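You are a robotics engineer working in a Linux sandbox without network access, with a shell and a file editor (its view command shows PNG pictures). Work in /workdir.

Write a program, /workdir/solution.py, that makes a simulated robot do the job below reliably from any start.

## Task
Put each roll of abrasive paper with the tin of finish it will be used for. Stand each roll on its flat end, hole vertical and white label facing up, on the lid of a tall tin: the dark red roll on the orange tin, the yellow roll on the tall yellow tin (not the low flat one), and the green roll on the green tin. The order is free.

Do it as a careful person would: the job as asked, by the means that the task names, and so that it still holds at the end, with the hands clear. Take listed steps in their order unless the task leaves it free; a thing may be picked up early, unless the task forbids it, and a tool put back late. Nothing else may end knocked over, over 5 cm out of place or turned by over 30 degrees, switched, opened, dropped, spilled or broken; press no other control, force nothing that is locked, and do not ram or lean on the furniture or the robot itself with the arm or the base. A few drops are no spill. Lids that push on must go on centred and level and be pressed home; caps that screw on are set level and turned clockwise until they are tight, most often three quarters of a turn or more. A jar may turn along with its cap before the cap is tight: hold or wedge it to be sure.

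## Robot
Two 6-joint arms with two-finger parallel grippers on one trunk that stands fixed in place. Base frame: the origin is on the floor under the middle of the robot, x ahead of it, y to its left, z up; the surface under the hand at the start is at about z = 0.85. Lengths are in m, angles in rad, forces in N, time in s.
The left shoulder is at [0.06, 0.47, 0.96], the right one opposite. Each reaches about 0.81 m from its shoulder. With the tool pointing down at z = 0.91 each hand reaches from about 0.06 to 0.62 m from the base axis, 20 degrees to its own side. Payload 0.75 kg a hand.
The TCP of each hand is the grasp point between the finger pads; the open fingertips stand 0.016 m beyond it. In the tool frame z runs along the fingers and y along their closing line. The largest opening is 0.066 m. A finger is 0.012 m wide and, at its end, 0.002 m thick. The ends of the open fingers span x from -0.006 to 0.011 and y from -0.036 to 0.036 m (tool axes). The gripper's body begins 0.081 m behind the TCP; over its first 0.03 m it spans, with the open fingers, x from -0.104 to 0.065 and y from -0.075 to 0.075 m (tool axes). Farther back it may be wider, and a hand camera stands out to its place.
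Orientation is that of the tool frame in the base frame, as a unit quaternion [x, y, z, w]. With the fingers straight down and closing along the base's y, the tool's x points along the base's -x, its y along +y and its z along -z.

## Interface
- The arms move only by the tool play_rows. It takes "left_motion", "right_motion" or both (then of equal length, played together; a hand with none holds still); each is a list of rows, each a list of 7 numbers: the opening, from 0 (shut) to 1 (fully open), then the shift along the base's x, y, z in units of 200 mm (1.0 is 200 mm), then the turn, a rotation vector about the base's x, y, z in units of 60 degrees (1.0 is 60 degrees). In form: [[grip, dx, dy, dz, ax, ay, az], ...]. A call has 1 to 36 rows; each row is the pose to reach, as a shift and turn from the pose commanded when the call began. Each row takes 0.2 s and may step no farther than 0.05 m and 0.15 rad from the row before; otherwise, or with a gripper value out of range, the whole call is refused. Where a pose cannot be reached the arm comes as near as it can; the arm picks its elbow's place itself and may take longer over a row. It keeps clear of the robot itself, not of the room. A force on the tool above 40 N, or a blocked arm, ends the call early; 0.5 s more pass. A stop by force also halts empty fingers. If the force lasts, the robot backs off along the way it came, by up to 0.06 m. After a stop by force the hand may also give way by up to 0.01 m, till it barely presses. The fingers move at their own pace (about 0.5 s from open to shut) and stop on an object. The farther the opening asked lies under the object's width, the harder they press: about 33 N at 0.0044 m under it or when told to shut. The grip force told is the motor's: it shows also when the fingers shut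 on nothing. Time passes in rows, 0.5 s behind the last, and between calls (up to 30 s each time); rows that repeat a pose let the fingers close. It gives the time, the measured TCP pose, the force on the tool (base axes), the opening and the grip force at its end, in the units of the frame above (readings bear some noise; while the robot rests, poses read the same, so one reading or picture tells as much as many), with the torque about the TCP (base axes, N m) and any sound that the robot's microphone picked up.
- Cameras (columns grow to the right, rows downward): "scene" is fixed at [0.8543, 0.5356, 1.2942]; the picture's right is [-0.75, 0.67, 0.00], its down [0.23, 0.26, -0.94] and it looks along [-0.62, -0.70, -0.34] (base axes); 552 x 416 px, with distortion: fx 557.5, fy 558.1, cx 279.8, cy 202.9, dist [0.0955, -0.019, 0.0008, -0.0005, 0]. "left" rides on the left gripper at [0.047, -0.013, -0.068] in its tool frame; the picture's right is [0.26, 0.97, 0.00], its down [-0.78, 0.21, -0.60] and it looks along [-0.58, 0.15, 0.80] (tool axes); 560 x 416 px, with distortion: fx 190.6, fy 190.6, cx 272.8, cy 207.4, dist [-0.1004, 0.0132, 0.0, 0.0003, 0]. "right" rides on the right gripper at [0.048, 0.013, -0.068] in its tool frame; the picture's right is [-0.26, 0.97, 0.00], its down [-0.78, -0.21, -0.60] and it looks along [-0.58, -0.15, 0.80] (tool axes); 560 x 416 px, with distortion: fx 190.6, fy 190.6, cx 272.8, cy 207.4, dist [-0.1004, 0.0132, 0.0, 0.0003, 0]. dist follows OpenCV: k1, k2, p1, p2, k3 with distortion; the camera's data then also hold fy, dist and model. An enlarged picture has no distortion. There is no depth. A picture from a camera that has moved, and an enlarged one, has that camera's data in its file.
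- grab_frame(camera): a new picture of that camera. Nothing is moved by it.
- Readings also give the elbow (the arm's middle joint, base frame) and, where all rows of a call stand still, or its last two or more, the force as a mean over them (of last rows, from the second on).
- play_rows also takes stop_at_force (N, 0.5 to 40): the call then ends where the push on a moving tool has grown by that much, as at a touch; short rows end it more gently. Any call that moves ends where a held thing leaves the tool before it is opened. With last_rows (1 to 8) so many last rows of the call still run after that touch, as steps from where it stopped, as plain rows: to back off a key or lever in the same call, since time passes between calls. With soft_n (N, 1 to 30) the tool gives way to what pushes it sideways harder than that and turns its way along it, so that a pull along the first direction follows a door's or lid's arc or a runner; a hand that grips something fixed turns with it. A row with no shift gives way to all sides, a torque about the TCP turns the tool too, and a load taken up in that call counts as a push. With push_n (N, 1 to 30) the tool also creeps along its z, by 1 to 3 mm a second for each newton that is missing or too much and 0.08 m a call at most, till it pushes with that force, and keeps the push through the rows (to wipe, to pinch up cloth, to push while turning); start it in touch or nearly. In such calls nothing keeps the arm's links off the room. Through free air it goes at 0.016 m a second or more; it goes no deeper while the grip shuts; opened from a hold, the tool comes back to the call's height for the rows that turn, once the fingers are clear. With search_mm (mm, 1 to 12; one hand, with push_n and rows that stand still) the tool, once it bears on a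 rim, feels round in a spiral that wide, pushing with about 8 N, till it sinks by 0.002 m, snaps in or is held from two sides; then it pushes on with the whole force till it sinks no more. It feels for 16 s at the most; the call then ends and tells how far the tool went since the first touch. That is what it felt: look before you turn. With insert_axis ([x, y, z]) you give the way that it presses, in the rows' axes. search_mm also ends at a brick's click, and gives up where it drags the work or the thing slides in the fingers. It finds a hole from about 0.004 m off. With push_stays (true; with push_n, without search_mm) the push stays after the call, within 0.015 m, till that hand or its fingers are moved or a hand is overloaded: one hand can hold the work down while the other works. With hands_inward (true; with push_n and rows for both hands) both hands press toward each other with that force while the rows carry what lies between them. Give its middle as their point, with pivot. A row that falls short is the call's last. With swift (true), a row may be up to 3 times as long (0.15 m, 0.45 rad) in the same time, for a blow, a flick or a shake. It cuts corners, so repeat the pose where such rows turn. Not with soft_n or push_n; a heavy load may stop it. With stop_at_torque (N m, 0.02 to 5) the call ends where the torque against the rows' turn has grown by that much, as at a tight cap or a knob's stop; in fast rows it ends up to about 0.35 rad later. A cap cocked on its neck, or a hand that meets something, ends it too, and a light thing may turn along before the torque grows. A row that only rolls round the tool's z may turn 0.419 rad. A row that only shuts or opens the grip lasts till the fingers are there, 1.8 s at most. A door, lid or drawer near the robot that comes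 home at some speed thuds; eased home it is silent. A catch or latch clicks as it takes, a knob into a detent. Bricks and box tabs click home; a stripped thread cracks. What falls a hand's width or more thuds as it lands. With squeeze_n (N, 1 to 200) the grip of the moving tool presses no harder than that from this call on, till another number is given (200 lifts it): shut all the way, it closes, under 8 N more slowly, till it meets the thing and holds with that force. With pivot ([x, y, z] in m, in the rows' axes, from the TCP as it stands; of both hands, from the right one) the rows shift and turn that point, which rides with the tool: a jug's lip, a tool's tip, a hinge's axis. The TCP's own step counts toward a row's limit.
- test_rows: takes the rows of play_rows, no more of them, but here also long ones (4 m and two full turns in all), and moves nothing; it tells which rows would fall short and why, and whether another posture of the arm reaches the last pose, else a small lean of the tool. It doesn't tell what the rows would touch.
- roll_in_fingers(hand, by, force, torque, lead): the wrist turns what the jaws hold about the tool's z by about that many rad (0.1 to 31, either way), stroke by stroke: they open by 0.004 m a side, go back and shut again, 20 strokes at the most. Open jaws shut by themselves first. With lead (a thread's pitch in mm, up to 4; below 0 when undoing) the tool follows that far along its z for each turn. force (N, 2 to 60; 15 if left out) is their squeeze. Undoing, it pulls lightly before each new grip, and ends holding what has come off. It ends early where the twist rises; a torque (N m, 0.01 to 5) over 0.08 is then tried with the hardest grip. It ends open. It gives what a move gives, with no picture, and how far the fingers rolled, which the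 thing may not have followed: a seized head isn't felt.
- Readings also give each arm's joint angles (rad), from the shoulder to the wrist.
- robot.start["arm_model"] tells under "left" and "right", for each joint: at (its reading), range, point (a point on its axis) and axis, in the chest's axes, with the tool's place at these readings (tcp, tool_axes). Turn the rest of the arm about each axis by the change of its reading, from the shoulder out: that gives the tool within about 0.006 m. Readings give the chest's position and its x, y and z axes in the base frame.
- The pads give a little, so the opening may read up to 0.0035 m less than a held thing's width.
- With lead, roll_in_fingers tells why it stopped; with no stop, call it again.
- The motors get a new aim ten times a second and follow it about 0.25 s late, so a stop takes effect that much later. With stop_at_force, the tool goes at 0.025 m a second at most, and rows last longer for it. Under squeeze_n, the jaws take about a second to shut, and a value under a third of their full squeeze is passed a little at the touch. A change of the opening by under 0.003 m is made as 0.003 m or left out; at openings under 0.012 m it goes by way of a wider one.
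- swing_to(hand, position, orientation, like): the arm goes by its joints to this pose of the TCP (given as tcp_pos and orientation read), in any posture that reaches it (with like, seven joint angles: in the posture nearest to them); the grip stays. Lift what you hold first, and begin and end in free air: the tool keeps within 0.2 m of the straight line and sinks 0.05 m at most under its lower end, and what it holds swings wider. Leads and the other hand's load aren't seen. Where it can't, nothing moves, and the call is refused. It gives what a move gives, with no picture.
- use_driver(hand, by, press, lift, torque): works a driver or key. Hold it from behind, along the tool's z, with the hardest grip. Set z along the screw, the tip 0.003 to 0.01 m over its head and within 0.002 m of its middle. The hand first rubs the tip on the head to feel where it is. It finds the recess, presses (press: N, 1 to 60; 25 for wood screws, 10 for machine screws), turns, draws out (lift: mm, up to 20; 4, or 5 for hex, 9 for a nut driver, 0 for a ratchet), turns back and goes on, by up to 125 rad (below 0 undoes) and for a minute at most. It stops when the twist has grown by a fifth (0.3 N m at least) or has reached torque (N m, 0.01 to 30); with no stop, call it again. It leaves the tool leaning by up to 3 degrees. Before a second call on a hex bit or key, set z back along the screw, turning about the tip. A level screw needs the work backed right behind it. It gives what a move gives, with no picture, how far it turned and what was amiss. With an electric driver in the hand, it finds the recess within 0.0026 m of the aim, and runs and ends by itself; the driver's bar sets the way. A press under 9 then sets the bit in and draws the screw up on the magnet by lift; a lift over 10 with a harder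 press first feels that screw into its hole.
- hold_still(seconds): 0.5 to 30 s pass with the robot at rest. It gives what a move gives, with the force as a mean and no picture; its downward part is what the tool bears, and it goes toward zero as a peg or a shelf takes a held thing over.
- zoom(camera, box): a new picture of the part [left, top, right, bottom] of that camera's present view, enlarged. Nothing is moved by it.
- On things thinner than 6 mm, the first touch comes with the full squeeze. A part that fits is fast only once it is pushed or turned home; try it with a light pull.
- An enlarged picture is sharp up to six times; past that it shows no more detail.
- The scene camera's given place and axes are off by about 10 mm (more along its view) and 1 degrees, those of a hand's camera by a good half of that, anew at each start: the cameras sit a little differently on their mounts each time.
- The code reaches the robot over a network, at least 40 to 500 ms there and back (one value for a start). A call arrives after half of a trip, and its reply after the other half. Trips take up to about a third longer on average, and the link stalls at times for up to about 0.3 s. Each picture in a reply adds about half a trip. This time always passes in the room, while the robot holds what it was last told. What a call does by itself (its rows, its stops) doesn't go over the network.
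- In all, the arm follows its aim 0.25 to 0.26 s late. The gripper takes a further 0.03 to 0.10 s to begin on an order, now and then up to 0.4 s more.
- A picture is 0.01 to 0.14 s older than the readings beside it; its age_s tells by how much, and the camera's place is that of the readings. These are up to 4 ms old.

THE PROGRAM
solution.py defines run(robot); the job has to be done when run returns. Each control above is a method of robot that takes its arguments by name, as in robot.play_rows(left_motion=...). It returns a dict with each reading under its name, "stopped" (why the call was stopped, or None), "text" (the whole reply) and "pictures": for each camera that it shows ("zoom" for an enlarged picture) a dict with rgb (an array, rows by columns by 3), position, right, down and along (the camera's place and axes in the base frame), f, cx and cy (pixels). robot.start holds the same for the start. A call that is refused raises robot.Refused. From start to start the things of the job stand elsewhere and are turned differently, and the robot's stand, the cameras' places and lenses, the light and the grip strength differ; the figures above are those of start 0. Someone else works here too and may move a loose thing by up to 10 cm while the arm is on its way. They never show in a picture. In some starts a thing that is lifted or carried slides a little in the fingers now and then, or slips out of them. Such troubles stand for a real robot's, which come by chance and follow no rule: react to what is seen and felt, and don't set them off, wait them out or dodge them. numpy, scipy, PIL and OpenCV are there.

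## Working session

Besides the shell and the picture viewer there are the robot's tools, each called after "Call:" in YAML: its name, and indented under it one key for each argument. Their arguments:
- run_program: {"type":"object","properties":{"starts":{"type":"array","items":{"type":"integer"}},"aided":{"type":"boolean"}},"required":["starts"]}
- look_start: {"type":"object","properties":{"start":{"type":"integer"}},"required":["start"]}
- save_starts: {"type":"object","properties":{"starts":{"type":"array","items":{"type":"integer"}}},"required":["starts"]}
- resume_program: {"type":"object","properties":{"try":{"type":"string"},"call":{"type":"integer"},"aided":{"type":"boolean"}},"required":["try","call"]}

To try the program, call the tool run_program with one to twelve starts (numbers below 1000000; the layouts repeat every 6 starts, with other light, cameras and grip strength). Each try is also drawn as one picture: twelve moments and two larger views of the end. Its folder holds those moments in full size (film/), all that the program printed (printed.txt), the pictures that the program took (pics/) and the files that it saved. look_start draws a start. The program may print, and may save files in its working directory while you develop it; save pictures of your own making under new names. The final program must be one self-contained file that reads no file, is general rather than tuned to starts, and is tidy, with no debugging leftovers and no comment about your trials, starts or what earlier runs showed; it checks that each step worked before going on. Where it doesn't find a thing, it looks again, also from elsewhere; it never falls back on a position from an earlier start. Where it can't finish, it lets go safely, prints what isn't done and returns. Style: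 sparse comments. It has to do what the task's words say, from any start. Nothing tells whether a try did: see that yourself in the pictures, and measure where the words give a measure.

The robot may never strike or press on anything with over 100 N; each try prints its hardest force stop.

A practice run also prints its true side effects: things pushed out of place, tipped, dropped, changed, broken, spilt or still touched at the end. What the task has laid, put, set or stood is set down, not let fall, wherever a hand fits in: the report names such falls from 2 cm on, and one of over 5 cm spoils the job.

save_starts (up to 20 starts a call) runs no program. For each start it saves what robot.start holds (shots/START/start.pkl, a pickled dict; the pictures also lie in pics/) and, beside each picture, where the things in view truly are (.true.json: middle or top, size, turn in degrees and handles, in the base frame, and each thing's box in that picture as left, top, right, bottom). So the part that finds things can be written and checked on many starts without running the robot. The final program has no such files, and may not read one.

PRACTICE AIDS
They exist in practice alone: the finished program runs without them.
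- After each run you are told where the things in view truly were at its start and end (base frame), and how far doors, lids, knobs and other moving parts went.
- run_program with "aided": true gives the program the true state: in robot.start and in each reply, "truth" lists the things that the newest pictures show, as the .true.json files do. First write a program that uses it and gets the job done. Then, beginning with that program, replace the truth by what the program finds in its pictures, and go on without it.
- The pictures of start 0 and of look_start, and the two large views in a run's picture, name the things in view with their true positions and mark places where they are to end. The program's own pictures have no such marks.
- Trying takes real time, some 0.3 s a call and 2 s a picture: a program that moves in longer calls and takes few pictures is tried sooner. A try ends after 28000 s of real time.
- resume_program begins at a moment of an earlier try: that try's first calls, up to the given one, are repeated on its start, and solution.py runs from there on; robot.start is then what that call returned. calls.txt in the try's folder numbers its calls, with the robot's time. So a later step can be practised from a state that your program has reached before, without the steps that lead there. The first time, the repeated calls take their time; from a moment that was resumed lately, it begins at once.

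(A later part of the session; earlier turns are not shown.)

View /workdir/view/a.png

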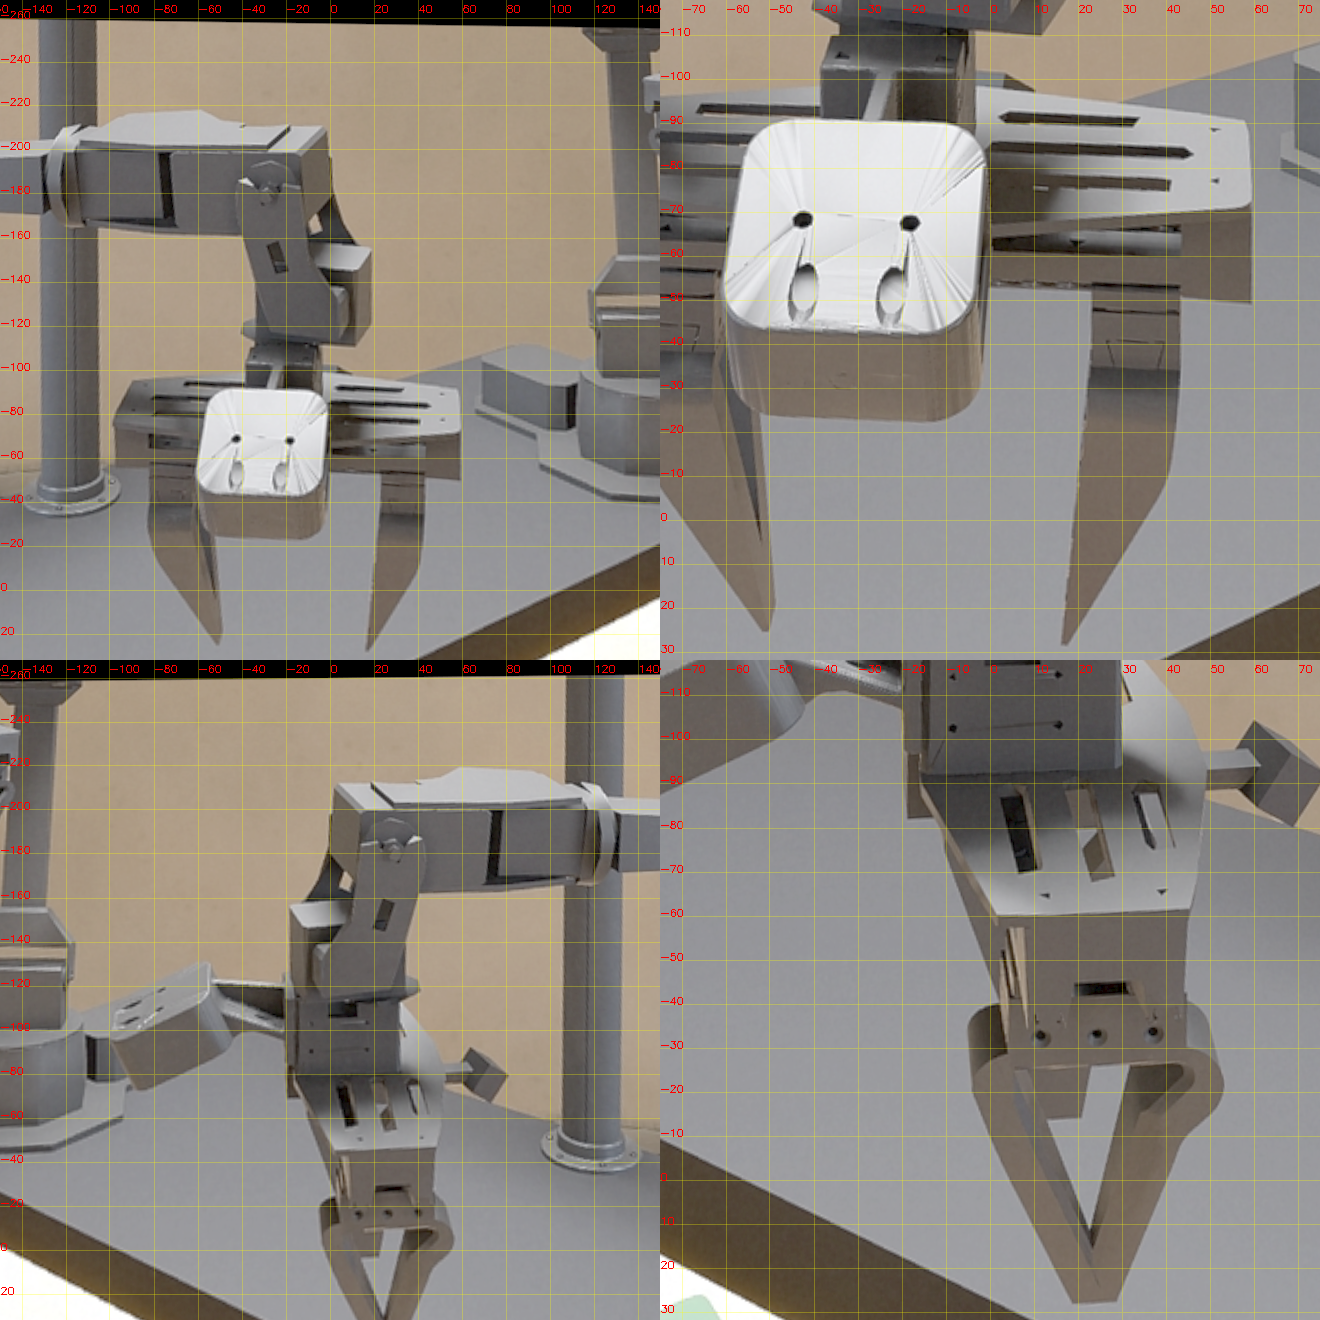

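```bash
mkdir -p /workdir/dev; cd /workdir/dev; cat > kin.py <<'E'
import cv2
import numpy as np
from scipy.spatial.transform import Rotation

UP = np.array([0.0, 0.0, 1.0])


def unit(v):
    return v / np.maximum(np.linalg.norm(v, axis=-1, keepdims=True), 1e-12)


def turn(rotvec):
    return Rotation.from_rotvec(rotvec).as_matrix()


def rotvec(matrix):
    return Rotation.from_matrix(matrix).as_rotvec()


def pose(position, axes):
    T = np.zeros(np.shape(position)[:-1] + (4, 4))
    T[..., :3, :3], T[..., :3, 3], T[..., 3, 3] = axes, position, 1.0
    return T


def apply(T, points):
    return points @ np.swapaxes(T[..., :3, :3], -1, -2) + T[..., None, :3, 3]


def shifted(T, shift):
    return pose(T[..., :3, 3] + shift, T[..., :3, :3])


def between(A, B, n):
    s = np.arange(1, n + 1)[:, None] / n
    return pose(A[:3, 3] + s * (B[:3, 3] - A[:3, 3]), turn(s * rotvec(B[:3, :3] @ A[:3, :3].T)) @ A[:3, :3])


def spin(axis, angles):
    return turn(np.asarray(angles)[..., None] * np.eye(3)[axis])


class Kinematics:
    """Closed-form model of a waist, shoulder, elbow and spherical wrist."""

    def __init__(self, model, chest):
        points, at = np.array(model["point"]), model["at"]
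        self.shoulder = points[1] + chest
        upper, fore = points[3] - points[1], points[5] - points[3]
        self.upper, self.fore = np.linalg.norm(upper), np.linalg.norm(fore)
        self.hand = np.linalg.norm(model["tcp"] - points[5])
        self.crank = at[3] - np.arccos(unit(upper) @ unit(fore))
        self.sign = np.sign(model["axis"][0][2])
        self.limits = np.delete(np.array(model["range"]), 2, axis=0)

    def joints(self, q):
        waist = spin(2, self.sign * q[..., 0])
        elbow = self.shoulder + self.upper * (waist @ spin(1, q[..., 1] + self.crank))[..., 2]
        fore = waist @ spin(1, q[..., 1] + q[..., 2])
        wrist = elbow + self.fore * fore[..., 2]
        axes = fore @ spin(2, self.sign * q[..., 3]) @ spin(1, q[..., 4]) @ spin(2, self.sign * q[..., 5])
        return elbow, wrist, pose(wrist + self.hand * axes[..., 2], axes)

    def forward(self, q):
        return self.joints(q)[2]

    def inverse(self, T):
        """Joint angles, and how far (rad) they stay from the limits and singular postures."""
        w = T[..., :3, 3] - self.hand * T[..., :3, 2] - self.shoulder
        yaw, out = np.arctan2(w[..., 1], w[..., 0]), np.hypot(w[..., 0], w[..., 1])
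        cosine = (out ** 2 + w[..., 2] ** 2 - self.upper ** 2 - self.fore ** 2) / (2 * self.upper * self.fore)
        bend = np.arccos(np.clip(cosine, -1, 1))
        lift = np.arctan2(out, w[..., 2]) - np.arctan2(self.fore * np.sin(bend), self.upper + self.fore * np.cos(bend))
        M = np.swapaxes(spin(2, yaw) @ spin(1, lift + bend), -1, -2) @ T[..., :3, :3]
        q = np.stack([self.sign * yaw, lift - self.crank, bend + self.crank,
                      self.sign * np.arctan2(M[..., 1, 2], M[..., 0, 2]), np.arccos(np.clip(M[..., 2, 2], -1, 1)),
                      self.sign * np.arctan2(M[..., 2, 1], -M[..., 2, 0])], -1)
        slack = np.minimum(q - self.limits[:, 0], self.limits[:, 1] - q).min(-1)
        stretch = np.where(cosine < 1, bend, 1 - cosine) - 0.12
        return q, np.minimum.reduce([slack, stretch, q[..., 4] - 0.15, 5 * (out - 0.12)])
E
cat > rec.py <<'E'


import pickle as _pickle, time as _time


class _Rec:
    def __init__(self, robot):
        self._r, self.log, self.start, self.Refused = robot, [("start", {}, robot.start)], robot.start, robot.Refused

    def __getattr__(self, name):
        def call(**k):
            r = getattr(self._r, name)(**k)
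            self.log.append((name, k, r))
            return r
        return call


_run = run


def run(robot):
    rec = _Rec(robot)
    t = _time.process_time()
    try:
        _run(rec)
    finally:
        print("cpu", round(_time.process_time() - t))
        for n, k, r in rec.log:
            for p in r.get("pictures", {}).values():
                p["png"] = cv2.imencode(".png", p["rgb"])[1]
        _pickle.dump([(n, k, {**r, "pictures": {c: {a: b for a, b in p.items() if a != "rgb"} for c, p in r.get("pictures", {}).items()}}) for n, k, r in rec.log], open("log.pkl", "wb"))
E
cat > collect.py <<'E'


def aim(position, target, up):
    z = unit(np.array(target) - position)
    x = unit(up - (up @ z) * z)
    return pose(np.array(position), np.stack([x, np.cross(z, x), z], -1))


def run(robot):
    S = {"r": robot.start}
    kin = {h: Kinematics(robot.start["arm_model"][h], np.array(robot.start["chest position"])) for h in ("left", "right")}
    def T_of(h):
        return pose(np.array(S["r"][h + "_tcp_pos"]), Rotation.from_quat(S["r"][h + "_orientation"]).as_matrix())
    def swing(h, T):
        q, slack = kin[h].inverse(T)
        if slack < 0.03:
            print("unreachable", h, T[:3, 3].round(3), q.round(2), slack); return False
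        try:
            S["r"] = robot.swing_to(hand=h, position=T[:3, 3].tolist(), orientation=Rotation.from_matrix(T[:3, :3]).as_quat().tolist(), like=np.insert(q, 2, 0).tolist())
        except robot.Refused as e:
            print("refused", e); return False
        S["r"] = robot.hold_still(seconds=0.5)
        N = T_of(h)
        print(h, "err", (1000 * (N[:3, 3] - T[:3, 3])).round(1), np.degrees(rotvec(N[:3, :3] @ T[:3, :3].T)).round(1), "dq", (np.delete(S["r"][h + "_joint angles"], 2) - q).round(3))
        robot.grab_frame(camera=h)
        return True
    things = {}
    for t in robot.start["truth"]:
        things[(t["name"], round(t["centre"][1], 2))] = t
    rolls = sorted([t for t in things.values() if t["name"] == "abrasive roll"], key=lambda t: t["centre"][1])
    tins = sorted([t for t in things.values() if t["name"].endswith(" tin") and t["size"][2] > .1], key=lambda t: t["centre"][1])
    back = np.array([-1.0, 0, 0])
    park = {h: aim([0.25, s * 0.38, 1.17], [0.42, s * 0.3, 0.88], back) for h, s in (("left", 1), ("right", -1))}
    swing("left", park["left"])
    for h, s in (("right", -1), ("left", 1)):
        swing(h, aim([0.38, s * 0.15, 1.18], [0.48, s * 0.08, 0.88], back))
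        for t in rolls:
            c = np.array(t["centre"])
            i = rolls.index(t)
            if (i == 0 and h == "left") or (i == 2 and h == "right"): continue
            n = [np.array([0, -.8, .6]), np.array([0, .8, .6]), np.array([-.755, 0, .656])][i]
            out = unit(n * [1, 1, 0])
            d = unit(UP + 0.25 * out)
            swing(h, aim(c + 0.16 * d, c, out))
            swing(h, aim(c + 0.10 * d, c, out))
        for t in tins:
            c = np.array(t["centre"]) + [0, 0, .06]
            if c[1] * s < -0.06: continue
            out = unit((c - kin[h].shoulder) * [1, 1, 0])
            swing(h, aim(c - 0.10 * out + 0.1 * UP, c, out))
        swing(h, park[h])
    robot.grab_frame(camera="scene")
E
cat kin.py collect.py rec.py > ../solution.py; cd ..; python3 - <<'E'
import sys,pickle;sys.path.insert(0,'dev')
from kin import *
d=pickle.load(open('shots/0/start.pkl','rb'))
for h in('left','right'):
    k=Kinematics(d['arm_model'][h],np.array(d['chest position']));q=np.delete(d[h+'_joint angles'],2)
    T=k.forward(q);print(T[:3,3],d[h+'_tcp_pos'],Rotation.from_matrix(T[:3,:3]).as_quat(),k.inverse(T),q,k.crank)
    q=np.array([.3,.2,1,.7,1.1,-2]);print(k.inverse(k.forward(q)))
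E
```

```text
[0.27739732 0.08782276 1.12270324] [0.2769, 0.0874, 1.1224] [ 0.00099998  0.99998026  0.00539041 -0.00307059] (array([1.05400000e+00, 3.54000000e-01, 8.71000000e-01, 3.63308314e-17,
       1.92900000e+00, 1.05200000e+00]), np.float64(0.27011000000000096)) [1.054 0.354 0.871 0.    1.929 1.052] 0.1958958381984507
(array([ 0.3,  0.2,  1. ,  0.7,  1.1, -2. ]), np.float64(0.6841041618015498))
[ 0.31369106 -0.16460678  1.09176253] [0.3138, -0.1648, 1.0925] [-0.00199995  0.99997205 -0.0055337  -0.00461196] (array([8.78000000e-01, 1.47000000e-01, 1.27800000e+00, 6.85341441e-18,
       1.73100000e+00, 8.74000000e-01]), np.float64(0.46811000000000025)) [0.878 0.147 1.278 0.    1.731 0.874] 0.19623897451447525
(array([ 0.3,  0.2,  1. ,  0.7,  1.1, -2. ]), np.float64(0.6837610254855259))
```

Call:
run_program:
  starts: [6,7,9]
  aided: true

```text
start 6: the program ran to its end; ended at 22 s after 22 calls; force stops 0; side effects: none; picture: runs/004_start6/film.png
truly, at the start (base frame, m): abrasive roll middle [0.35, -0.245, 0.901], turned -90.0 degrees; varnish tin middle [0.502, -0.19, 0.909], turned -56.0 degrees; abrasive roll middle [0.344, 0.134, 0.899], turned -89.0 degrees; shellac tin middle [0.542, 0.175, 0.909], turned 67.0 degrees; abrasive roll middle [0.35, -0.095, 0.901], turned -90.0 degrees; hard wax oil tin middle [0.538, -0.011, 0.909], turned -168.0 degrees; battery pack middle [0.35, -0.17, 0.885], turned -90.0 degrees; tape measure middle [0.4, 0.13, 0.883], turned -90.0 degrees; oak rail middle [0.52, -0.4, 0.865], turned -97.0 degrees; middle bench drawer middle [0.429, -0.075, 0.695], slid to 0.0 (shut 0.0, open 0.36); walnut board middle [0.33, -0.57, 0.861], turned -90.0 degrees; glue brush middle [0.62, -0.38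, 0.857], turned -90.0 degrees; ash board middle [0.38, 0.45, 0.86], turned 0.0 degrees
truly, at the end (base frame, m): abrasive roll middle [0.35, -0.245, 0.901], turned -90.0 degrees; varnish tin middle [0.502, -0.19, 0.909], turned -56.0 degrees; abrasive roll middle [0.344, 0.134, 0.899], turned -89.0 degrees; shellac tin middle [0.542, 0.175, 0.909], turned 67.0 degrees; abrasive roll middle [0.35, -0.095, 0.901], turned -90.0 degrees; hard wax oil tin middle [0.538, -0.011, 0.909], turned -168.0 degrees; tape measure middle [0.4, 0.13, 0.883], turned -90.0 degrees; battery pack middle [0.35, -0.17, 0.885], turned -90.0 degrees; ash board middle [0.38, 0.45, 0.86], turned 0.0 degrees; felt polishing block middle [0.7, -0.02, 0.871], turned -57.0 degrees; sanding block middle [0.68, 0.15, 0.865], turned -73.0 degrees; oak rail middle [0.52, -0.4, 0.865], turned -97.0 degrees; oil dish middle [0.72, -0.17, 0.873], turned -90.0 degrees; dowelled rail middle [0.57, 0.43, 0.87], turned -90.0 degrees; glue brush middle [0.62, -0.38, 0.857], turned -90.0 degrees
truly, parts that move: middle bench drawer slides from 0 (shut) to 360 (open) mm: 0 at the start, 0 to 0 on the way, 0 at the end; right dowel slides from 0 (shut) to 14 (open) mm: 0 at the start, 0 to 0 on the way, 0 at the end
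unreachable left [0.25 0.38 1.17] [ 0.44 -0.79  1.93 -0.    1.42  0.52] -0.09198118090567316
right err [-1.8  0.8 -5.9] [-0.8  0.8  0.3] dq [ 0.004  0.004  0.01   0.003  0.007 -0.002]
right err [  2.    0.9 -11. ] [-1.   1.8 -0. ] dq [ 0.001  0.033 -0.002 -0.004  0.005  0.002]
right err [ 0.5 -1.2 -0.1] [-0.2  0.2 -0.3] dq [-0.002  0.002 -0.002 -0.003  0.005  0.002]
unreachable right [ 0.35  -0.056  1.056] [ 1.01  0.89  0.2  -0.17  2.26  2.49] -0.20166776196332548
right err [-0.1 -1.7 -6. ] [-0.3  0.6  0.2] dq [-0.003 -0.     0.022  0.006 -0.011 -0.004]
unreachable right [ 0.418 -0.244  1.069] [ 0.56 -0.24  1.99  0.    0.6  -3.14] -0.0872626535897929
unreachable right [ 0.466 -0.08   1.069] [ 0.77  0.22  1.45 -0.    0.69 -3.14] -0.0872626535897929
unreachable right [ 0.25 -0.38  1.17] [ 0.45 -0.79  1.93 -0.    1.42  0.52] -0.09154289290897996
left err [  3.1  -6.2 -20.5] [ 1.9  1.9 -0. ] dq [ 0.004  0.038  0.007 -0.001  0.003  0.003]
unreachable left [ 0.35  -0.056  1.056] [ 1.03  0.9   0.2   0.13  1.84 -0.5 ] -0.2796269176861018
unreachable left [ 0.35  -0.071  0.998] [ 1.04  0.99  0.2   0.13  1.74 -0.5 ] -0.19098987459955363
left err [  1.5  -1.9 -15.9] [2.  1.3 0. ] dq [-0.003  0.037 -0.     0.004  0.003 -0.003]
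left err [-1.6 -0.7 -0.4] [ 0.1  0.3 -0.2] dq [ 0.003  0.002 -0.002  0.003  0.005 -0.002]
unreachable left [0.468 0.06  1.069] [ 0.79  0.27  1.38 -0.    0.71 -3.14] -0.0872626535897929
unreachable left [0.457 0.227 1.069] [ 0.55 -0.1   1.85 -0.    0.6  -3.14] -0.0872626535897929
unreachable left [0.25 0.38 1.17] [ 0.44 -0.79  1.93 -0.    1.42  0.52] -0.09198118090567316
cpu 0

start 7: the program ran to its end; ended at 31 s after 25 calls; force stops 0; side effects: none; picture: runs/004_start7/film.png
truly, at the start (base frame, m): abrasive roll middle [0.4, -0.145, 0.901], turned -90.0 degrees; varnish tin middle [0.557, -0.126, 0.909], turned -86.0 degrees; abrasive roll middle [0.394, 0.234, 0.899], turned -89.0 degrees; shellac tin middle [0.553, 0.286, 0.909], turned -172.0 degrees; abrasive roll middle [0.4, 0.005, 0.901], turned -90.0 degrees; hard wax oil tin middle [0.579, 0.075, 0.909], turned 32.0 degrees; tape measure middle [0.45, 0.23, 0.883], turned -90.0 degrees; battery pack middle [0.4, -0.07, 0.885], turned -90.0 degrees; ash board middle [0.43, 0.55, 0.86], turned 0.0 degrees; right dowel middle [0.62, 0.46, 0.898], slid to 0.0 (shut 0.0, open 0.014); oak rail middle [0.57, -0.3, 0.865], turned -97.0 degrees; sanding block middle [0.73, 0.25, 0.865], turned -73.0 degrees
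truly, at the end (base frame, m): abrasive roll middle [0.4, -0.145, 0.901], turned -90.0 degrees; varnish tin middle [0.557, -0.126, 0.909], turned -86.0 degrees; abrasive roll middle [0.394, 0.234, 0.899], turned -89.0 degrees; shellac tin middle [0.553, 0.286, 0.909], turned -172.0 degrees; abrasive roll middle [0.4, 0.005, 0.901], turned -90.0 degrees; hard wax oil tin middle [0.579, 0.075, 0.909], turned 32.0 degrees; tape measure middle [0.45, 0.23, 0.883], turned -90.0 degrees; battery pack middle [0.4, -0.07, 0.885], turned -90.0 degrees; oak rail middle [0.57, -0.3, 0.865], turned -97.0 degrees; glue brush middle [0.67, -0.28, 0.857], turned -90.0 degrees; ash board middle [0.43, 0.55, 0.86], turned 0.0 degrees; right dowel middle [0.62, 0.46, 0.898], slid to 0.0 (shut 0.0, open 0.014); glue pot middle [0.75, -0.24, 0.873], turned -90.0 degrees; sanding block middle [0.73, 0.25, 0.865], turned -73.0 degrees; oil dish middle [0.77, -0.07, 0.873], turned -90.0 degrees; dowelled rail middle [0.62, 0.53, 0.87], turned -90.0 degrees
truly, parts that move: right dowel slides from 0 (shut) to 14 (open) mm: 0 at the start, 0 to 0 on the way, 0 at the end
unreachable left [0.25 0.38 1.17] [ 0.44 -0.79  1.93 -0.    1.42  0.52] -0.09197451072527917
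right err [  2.9   5.2 -22.2] [-2.2  2.3  0.1] dq [0.002 0.037 0.014 0.003 0.005 0.   ]
right err [-0.5  0.  -2.3] [-0.3  0.3 -0.1] dq [ 0.003  0.003  0.004 -0.004  0.001  0.003]
right err [ 0.5 -1.8 -1.6] [-0.2  0.2 -0.5] dq [-0.004  0.002  0.003 -0.003 -0.002  0.005]
unreachable right [0.4   0.044 1.056] [ 1.03  0.96  0.2  -0.15  2.19  2.52] -0.9310753865934093
unreachable right [0.4   0.029 0.998] [ 1.02  1.03  0.2  -0.15  2.12  2.52] -0.6775349412652175
unreachable right [ 0.475 -0.183  1.069] [ 0.61  0.03  1.71 -0.    0.62 -3.14] -0.0872626535897929
unreachable right [ 0.25 -0.38  1.17] [ 0.45 -0.79  1.93 -0.    1.42  0.52] -0.09181956651720662
left err [ 0.6  0.6 -5.7] [ 0.6  0.8 -0.1] dq [-0.005  0.007  0.007  0.005  0.004 -0.006]
left err [ 1.   1.9 -6.9] [1.  0.5 0.5] dq [-0.002  0.006  0.01  -0.006  0.002  0.005]
left err [ 1.   1.3 -4.7] [0.7 0.4 0.3] dq [-0.002  0.009 -0.001 -0.004  0.005  0.003]
left err [  1.3  -2.6 -12.6] [ 1.4  1.5 -0.1] dq [ 0.001  0.035 -0.001  0.002  0.004 -0.002]
left err [-1.8 -0.9 -0.7] [ 0.1  0.4 -0.5] dq [ 0.004  0.     0.001  0.005  0.004 -0.007]
unreachable left [0.499 0.136 1.069] [0.65 0.18 1.5  0.   0.67 3.14] -0.0872626535897929
unreachable left [0.459 0.321 1.069] [ 0.36 -0.23  1.98 -0.    0.6  -3.14] -0.08726265358979246
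unreachable left [0.25 0.38 1.17] [ 0.44 -0.79  1.93 -0.    1.42  0.52] -0.09197451072527917
cpu 0

start 9: the program ran to its end; ended at 18 s after 22 calls; force stops 0; side effects: none; picture: runs/004_start9/film.png
truly, at the start (base frame, m): abrasive roll middle [0.4, -0.195, 0.901], turned -90.0 degrees; varnish tin middle [0.599, -0.148, 0.909], turned -126.0 degrees; abrasive roll middle [0.394, 0.184, 0.899], turned -89.0 degrees; shellac tin middle [0.546, 0.261, 0.909], turned -102.0 degrees; abrasive roll middle [0.4, -0.045, 0.901], turned -90.0 degrees; hard wax oil tin middle [0.628, 0.025, 0.909], turned -179.0 degrees; tape measure middle [0.45, 0.18, 0.883], turned -90.0 degrees; battery pack middle [0.4, -0.12, 0.885], turned -90.0 degrees; ash board middle [0.43, 0.5, 0.86], turned 0.0 degrees; right dowel middle [0.62, 0.41, 0.898], slid to 0.0 (shut 0.0, open 0.014); oak rail middle [0.57, -0.35, 0.865], turned -97.0 degrees
truly, at the end (base frame, m): abrasive roll middle [0.4, -0.195, 0.901], turned -90.0 degrees; varnish tin middle [0.599, -0.148, 0.909], turned -126.0 degrees; abrasive roll middle [0.394, 0.184, 0.899], turned -89.0 degrees; shellac tin middle [0.546, 0.261, 0.909], turned -102.0 degrees; abrasive roll middle [0.4, -0.045, 0.901], turned -90.0 degrees; hard wax oil tin middle [0.628, 0.025, 0.909], turned -179.0 degrees; tape measure middle [0.45, 0.18, 0.883], turned -90.0 degrees; battery pack middle [0.4, -0.12, 0.885], turned -90.0 degrees; oak rail middle [0.57, -0.35, 0.865], turned -97.0 degrees; glue brush middle [0.67, -0.33, 0.857], turned -90.0 degrees; ash board middle [0.43, 0.5, 0.86], turned 0.0 degrees; glue pot middle [0.75, -0.29, 0.873], turned -90.0 degrees; sanding block middle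 [0.73, 0.2, 0.865], turned -73.0 degrees; oil dish middle [0.77, -0.12, 0.873], turned -90.0 degrees; dowelled rail middle [0.62, 0.48, 0.87], turned -90.0 degrees; felt polishing block middle [0.75, 0.03, 0.871], turned -57.0 degrees
truly, parts that move: right dowel slides from 0 (shut) to 14 (open) mm: 0 at the start, 0 to 0 on the way, 0 at the end; middle bench drawer slides from 0 (shut) to 360 (open) mm: 0 at the start, 0 to 0 on the way, 0 at the end
unreachable left [0.25 0.38 1.17] [ 0.45 -0.79  1.93 -0.    1.42  0.52] -0.09176046762648028
right err [-1.   0.4 -6.2] [-0.5  0.8 -0.1] dq [0.002 0.003 0.012 0.001 0.002 0.003]
right err [  2.2   1.4 -14.9] [-1.2  1.8  0.2] dq [ 0.001  0.036  0.001 -0.005  0.001 -0.001]
right err [ 0.3 -2.2 -0.8] [-0.4  0.4 -0.2] dq [-0.003  0.004 -0.003 -0.005  0.009  0.002]
unreachable right [ 0.4   -0.006  1.056] [ 0.98  0.93  0.2  -0.17  2.21  2.47] -0.6371336033175291
unreachable right [ 0.4   -0.021  0.998] [ 0.97  1.01  0.2  -0.16  2.14  2.47] -0.39162041845311746
unreachable right [ 0.513 -0.199  1.069] [ 0.54  0.1   1.61 -0.    0.64  3.14] -0.0872626535897929
unreachable right [ 0.553 -0.041  1.069] [ 0.72  0.58  0.89 -0.    0.89 -3.14] -0.0872626535897929
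unreachable right [ 0.25 -0.38  1.17] [ 0.45 -0.79  1.93 -0.    1.42  0.52] -0.09175475029886603
left err [-1.  -0.7 -6.4] [0.8 0.8 0.2] dq [ 0.002  0.005  0.011 -0.001  0.003  0.003]
unreachable left [ 0.4   -0.006  1.056] [ 0.9   0.89  0.2   0.16  1.86 -0.61] -0.20492025105616196
left err [  1.4   1.7 -11.8] [1.2 0.6 0.6] dq [-0.     0.01   0.019 -0.008 -0.005  0.005]
left err [  0.3  -2.8 -14.8] [ 1.6  1.6 -0.3] dq [ 0.003  0.037 -0.002  0.003  0.005 -0.005]
left err [-1.2 -0.4 -0.8] [ 0.3  0.4 -0.2] dq [ 0.003  0.004 -0.001  0.003  0.006 -0.004]
unreachable left [0.549 0.087 1.069] [0.66 0.43 1.13 0.   0.8  3.14] -0.0872626535897929
unreachable left [0.454 0.301 1.069] [ 0.41 -0.22  1.98  0.    0.6   3.14] -0.08726265358979246
unreachable left [0.25 0.38 1.17] [ 0.45 -0.79  1.93 -0.    1.42  0.52] -0.09176046762648028
cpu 0
```

```bash
cd /workdir; ls runs
```

```text
002_start1
003_start3
004_start6
004_start7
004_start9
```

```bash
cd /workdir; cat > dev/util.py <<'E'
import pickle,cv2,numpy as np,glob
np.set_printoptions(precision=4,suppress=True,linewidth=170)
def load(path):
    log=pickle.load(open(path+'/log.pkl','rb'))
    for n,k,r in log:
        for p in r.get('pictures',{}).values():
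            if 'png' in p: p['rgb']=cv2.imdecode(p['png'],1)
    return log
def sheet(ims,name='/workdir/view/a.png',cols=3,size=(560,416)):
    ims=[cv2.resize(i,size,interpolation=cv2.INTER_AREA) if i.shape[1::-1]!=size else i for i in ims]
    while len(ims)%cols: ims.append(ims[0]*0)
    cv2.imwrite(name,np.vstack([np.hstack(ims[i:i+cols]) for i in range(0,len(ims),cols)])[:,:,::-1])
E
python3 - <<'E'
import sys;sys.path.insert(0,'dev')
from util import *
ims=[]
for s in (6,7):
    for n,k,r in load(f'runs/004_start{s}')[1:]:
        for c,p in r['pictures'].items():
            if c!='scene': ims.append(p['rgb'])
sheet(ims[:3]+ims[3:4]+ims[5:7]+ims[10:13])
E
```

```text
(no output)
```

View /workdir/view/a.png

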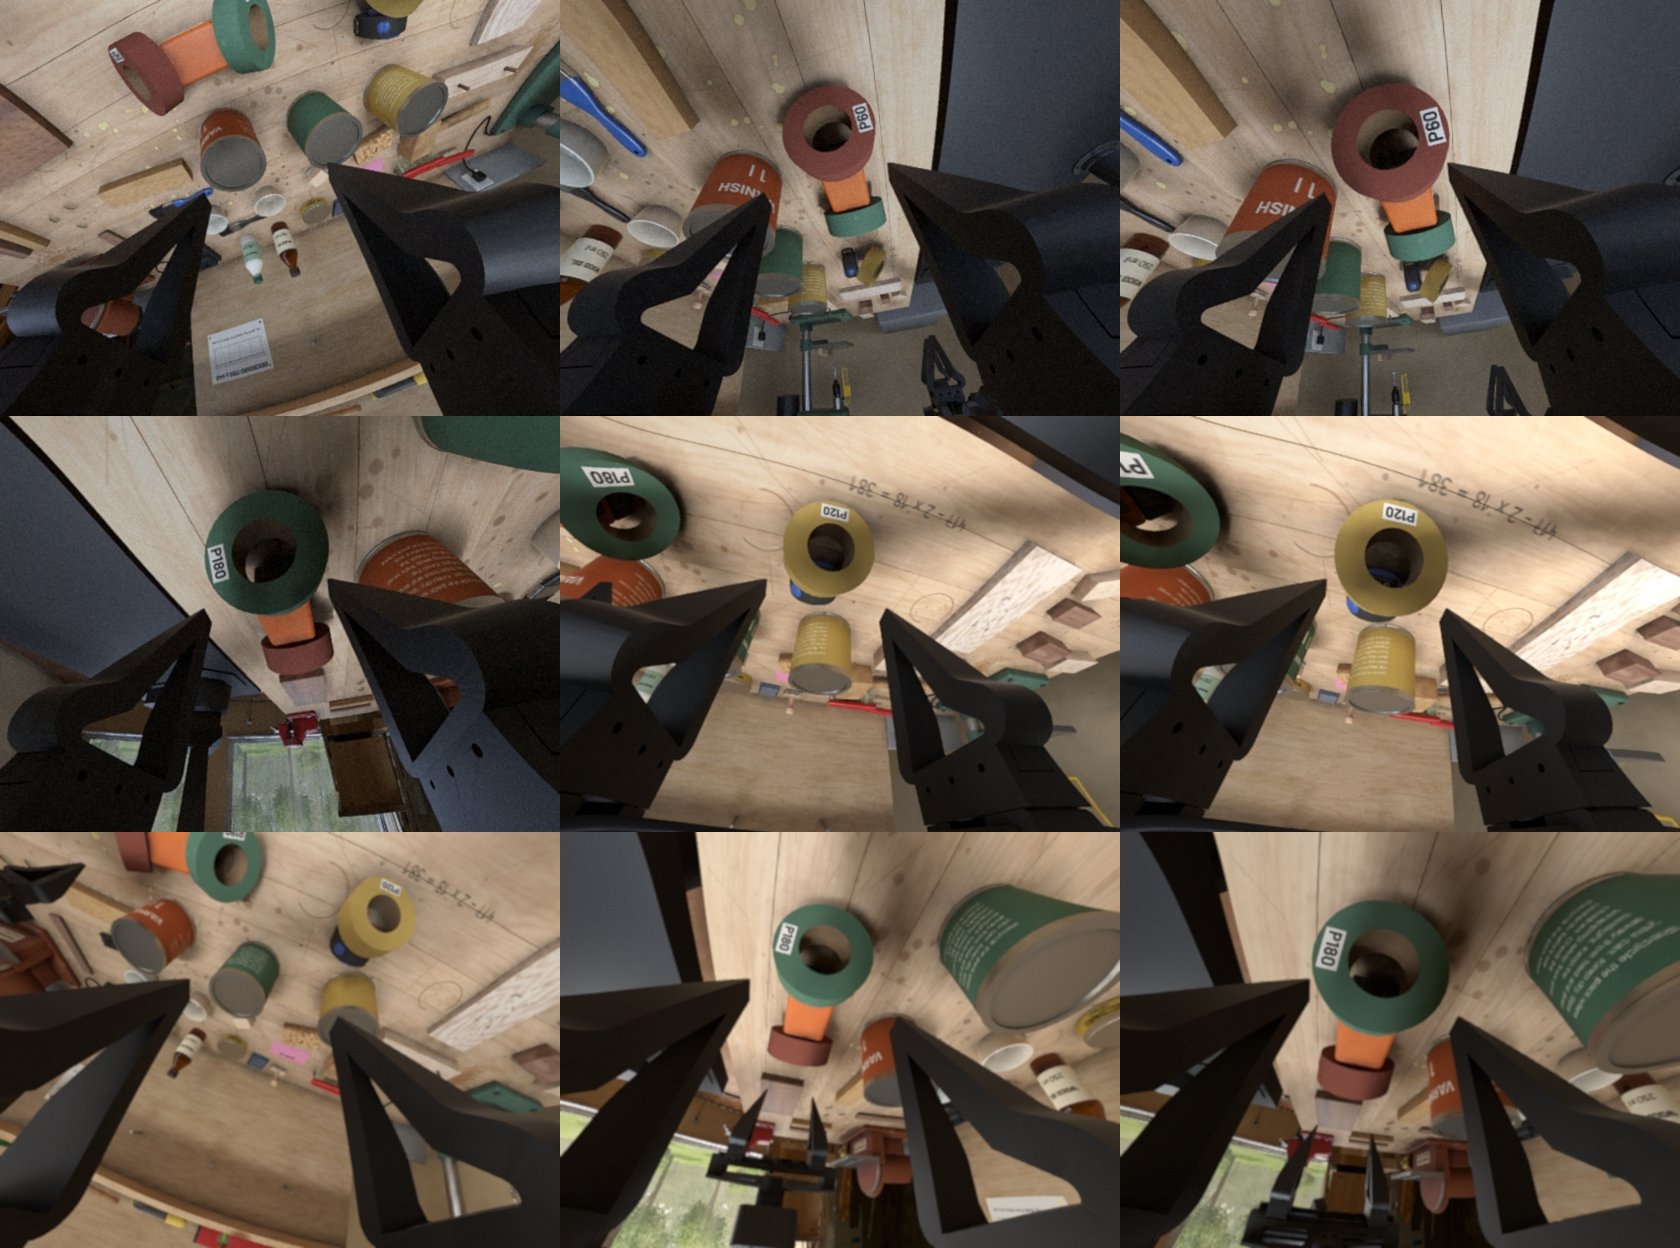

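```bash
cd /workdir; cat > /tmp/c.py <<'E'
import sys;sys.path.insert(0,'dev')
from util import *
import json
res={}
can=np.full((900,1400,3),255,'u1')
def P(h,s): return (int((h+40)*6.3),int(890-s*880))
for s in range(18):
    d=pickle.load(open(f'shots/{s}/start.pkl','rb'))
    for c in('scene','left','right'):
        th=json.load(open(f'shots/{s}/pics/000_{c}.true.json'))['things']
        im=cv2.GaussianBlur(d['pictures'][c]['rgb'].astype('f4'),(0,0),1)
        hsv=cv2.cvtColor(im/255,cv2.COLOR_RGB2HSV);H=(hsv[...,0]+40)%360-40;S=hsv[...,1];V=hsv[...,2]
        m=(H>10)&(H<50)&(S>.1)&(S<.55)&(V>.4)
        m&=V>np.median(V[m])
        res.setdefault('wood',[]).append((np.median(H[m]),np.median(S[m]),np.median(V[m]),c))
        ty=[t['centre'][1] for t in th if t['name']=='battery pack']
        for t in th:
            n=t['name']
            if n=='abrasive roll':
                if t['tilt']==49:n='yroll'
                elif ty: n='rroll' if t['centre'][1]<ty[0] else 'groll'
                else: continue
            rng={'yroll':(36,65),'rroll':(-20,14),'groll':(90,190),'varnish tin':(0,24),'shellac tin':(34,60),'hard wax oil tin':(80,190),'battery pack':(10,28)}.get(n)
            if rng is None: continue
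            l,tp,r,b=[max(0,x) for x in t['box']];sl=np.s_[tp:b,l:r]
            m=(H[sl]>rng[0])&(H[sl]<rng[1])&(S[sl]>(.5 if n in('varnish tin','battery pack') else .42 if n in ('yroll','shellac tin') else .2))&(V[sl]>.12)
            if m.size==0 or m.mean()<.25: continue
            res.setdefault(n,[]).append((np.median(H[sl][m]),np.median(S[sl][m]),np.median(V[sl][m]),c))
for n,v in res.items():
    a=np.array([x[:3] for x in v]);print(n,len(a),'H',np.percentile(a[:,0],[0,10,50,90,100]).round(0),'S',np.percentile(a[:,1],[0,10,50,90,100]).round(2),'V',np.percentile(a[:,2],[0,50,100]).round(2))
ims=[]
for s in range(6,18):
    d=pickle.load(open(f'shots/{s}/start.pkl','rb'));ims.append(d['pictures']['scene']['rgb'])
sheet(ims,cols=4,size=(414,312))
E
python3 /tmp/c.py
```

```text
Traceback (most recent call last):
  File "/tmp/c.py", line 25, in <module>
    l,tp,r,b=[max(0,x) for x in t['box']];sl=np.s_[tp:b,l:r]
                                ~^^^^^^^
KeyError: 'box'
```

View /workdir/view/a.png

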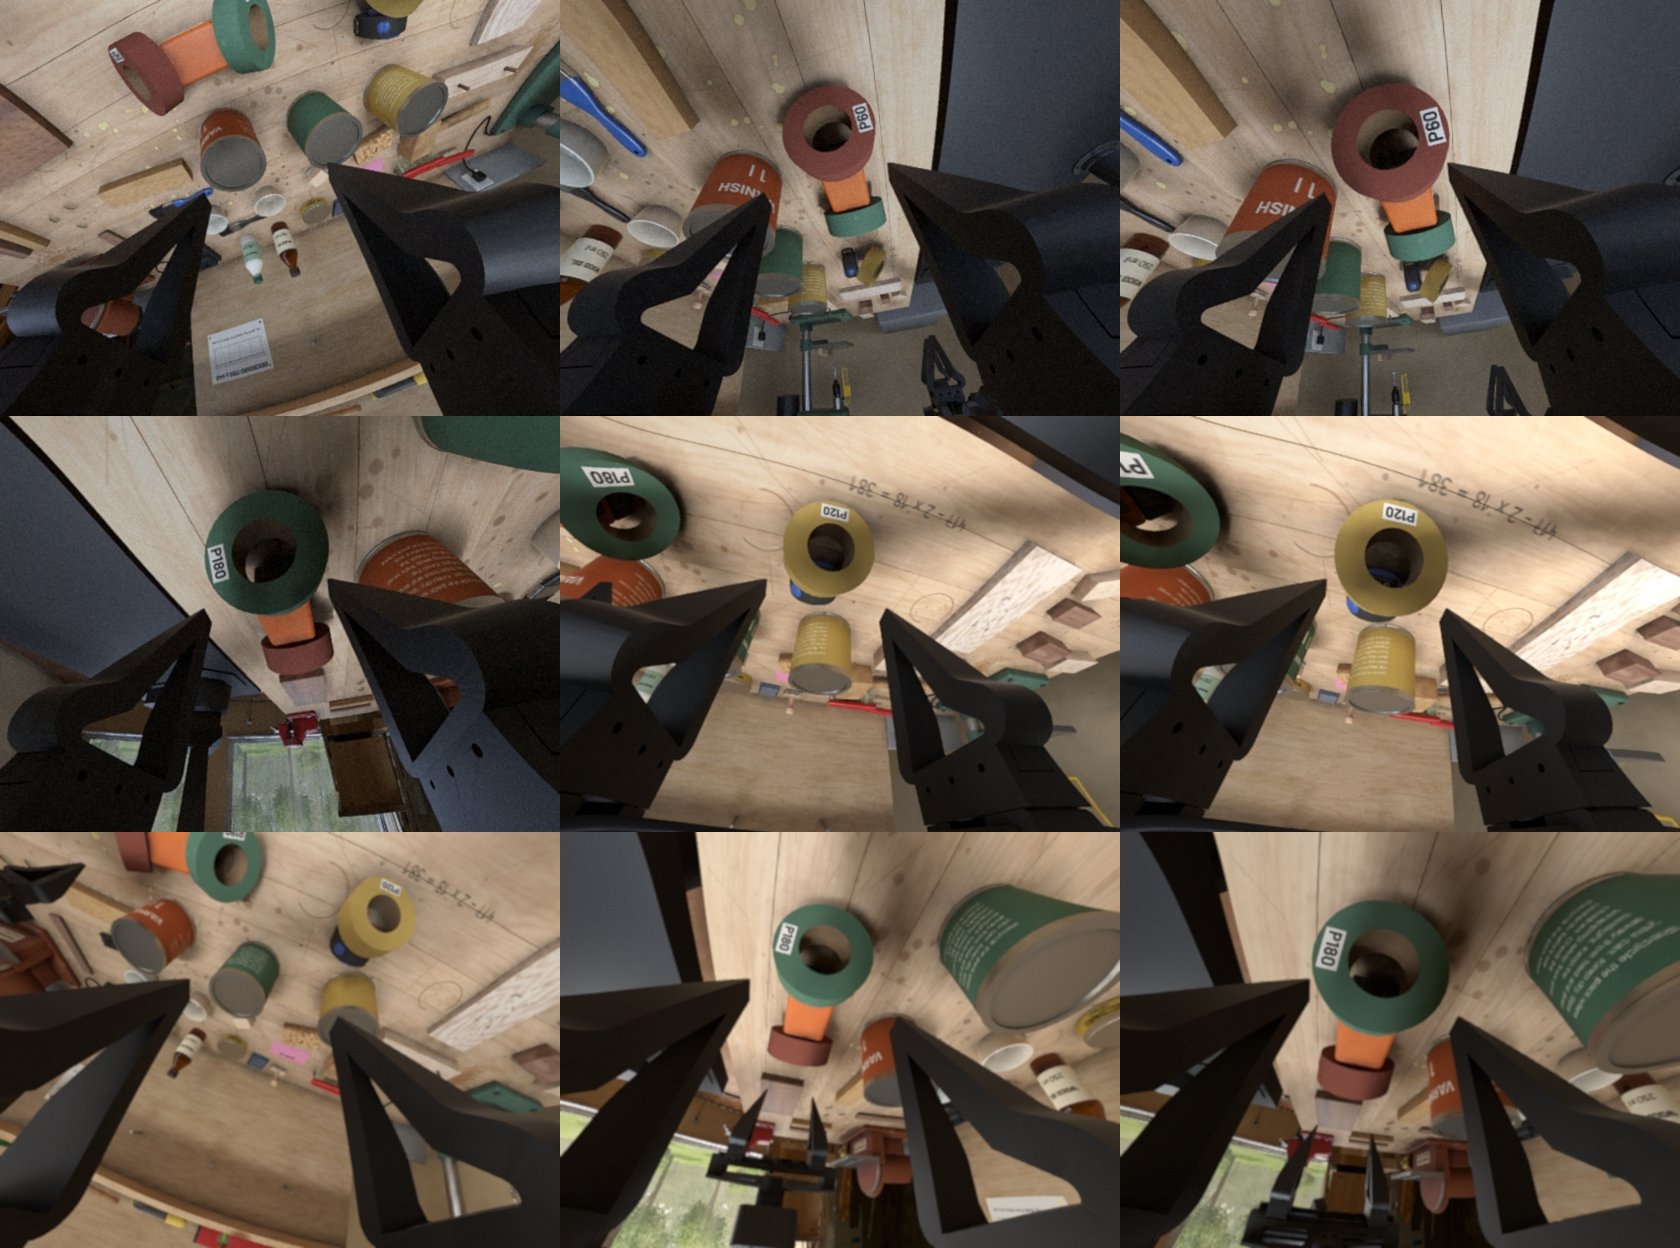

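```bash
cd /workdir; sed -i 's/if rng is None: continue/if rng is None or "box" not in t: continue/' /tmp/c.py; python3 /tmp/c.py
```

```text
wood 54 H [27. 29. 33. 37. 39.] S [0.19 0.23 0.28 0.33 0.43] V [0.6  0.85 0.99]
rroll 49 H [ 7. 10. 11. 13. 13.] S [0.46 0.49 0.55 0.58 0.62] V [0.31 0.48 0.67]
varnish tin 37 H [16. 17. 18. 19. 20.] S [0.61 0.66 0.72 0.77 0.8 ] V [0.38 0.56 0.81]
yroll 53 H [38. 39. 41. 44. 46.] S [0.46 0.49 0.53 0.57 0.62] V [0.39 0.67 0.99]
groll 50 H [108. 120. 136. 149. 158.] S [0.21 0.22 0.26 0.29 0.31] V [0.32 0.45 0.62]
battery pack 49 H [15. 17. 19. 21. 22.] S [0.56 0.64 0.68 0.73 0.74] V [0.35 0.61 0.86]
shellac tin 38 H [36. 36. 40. 42. 44.] S [0.49 0.51 0.57 0.64 0.73] V [0.46 0.64 0.84]
hard wax oil tin 10 H [ 96. 102. 113. 137. 142.] S [0.25 0.25 0.27 0.29 0.3 ] V [0.27 0.36 0.43]
```

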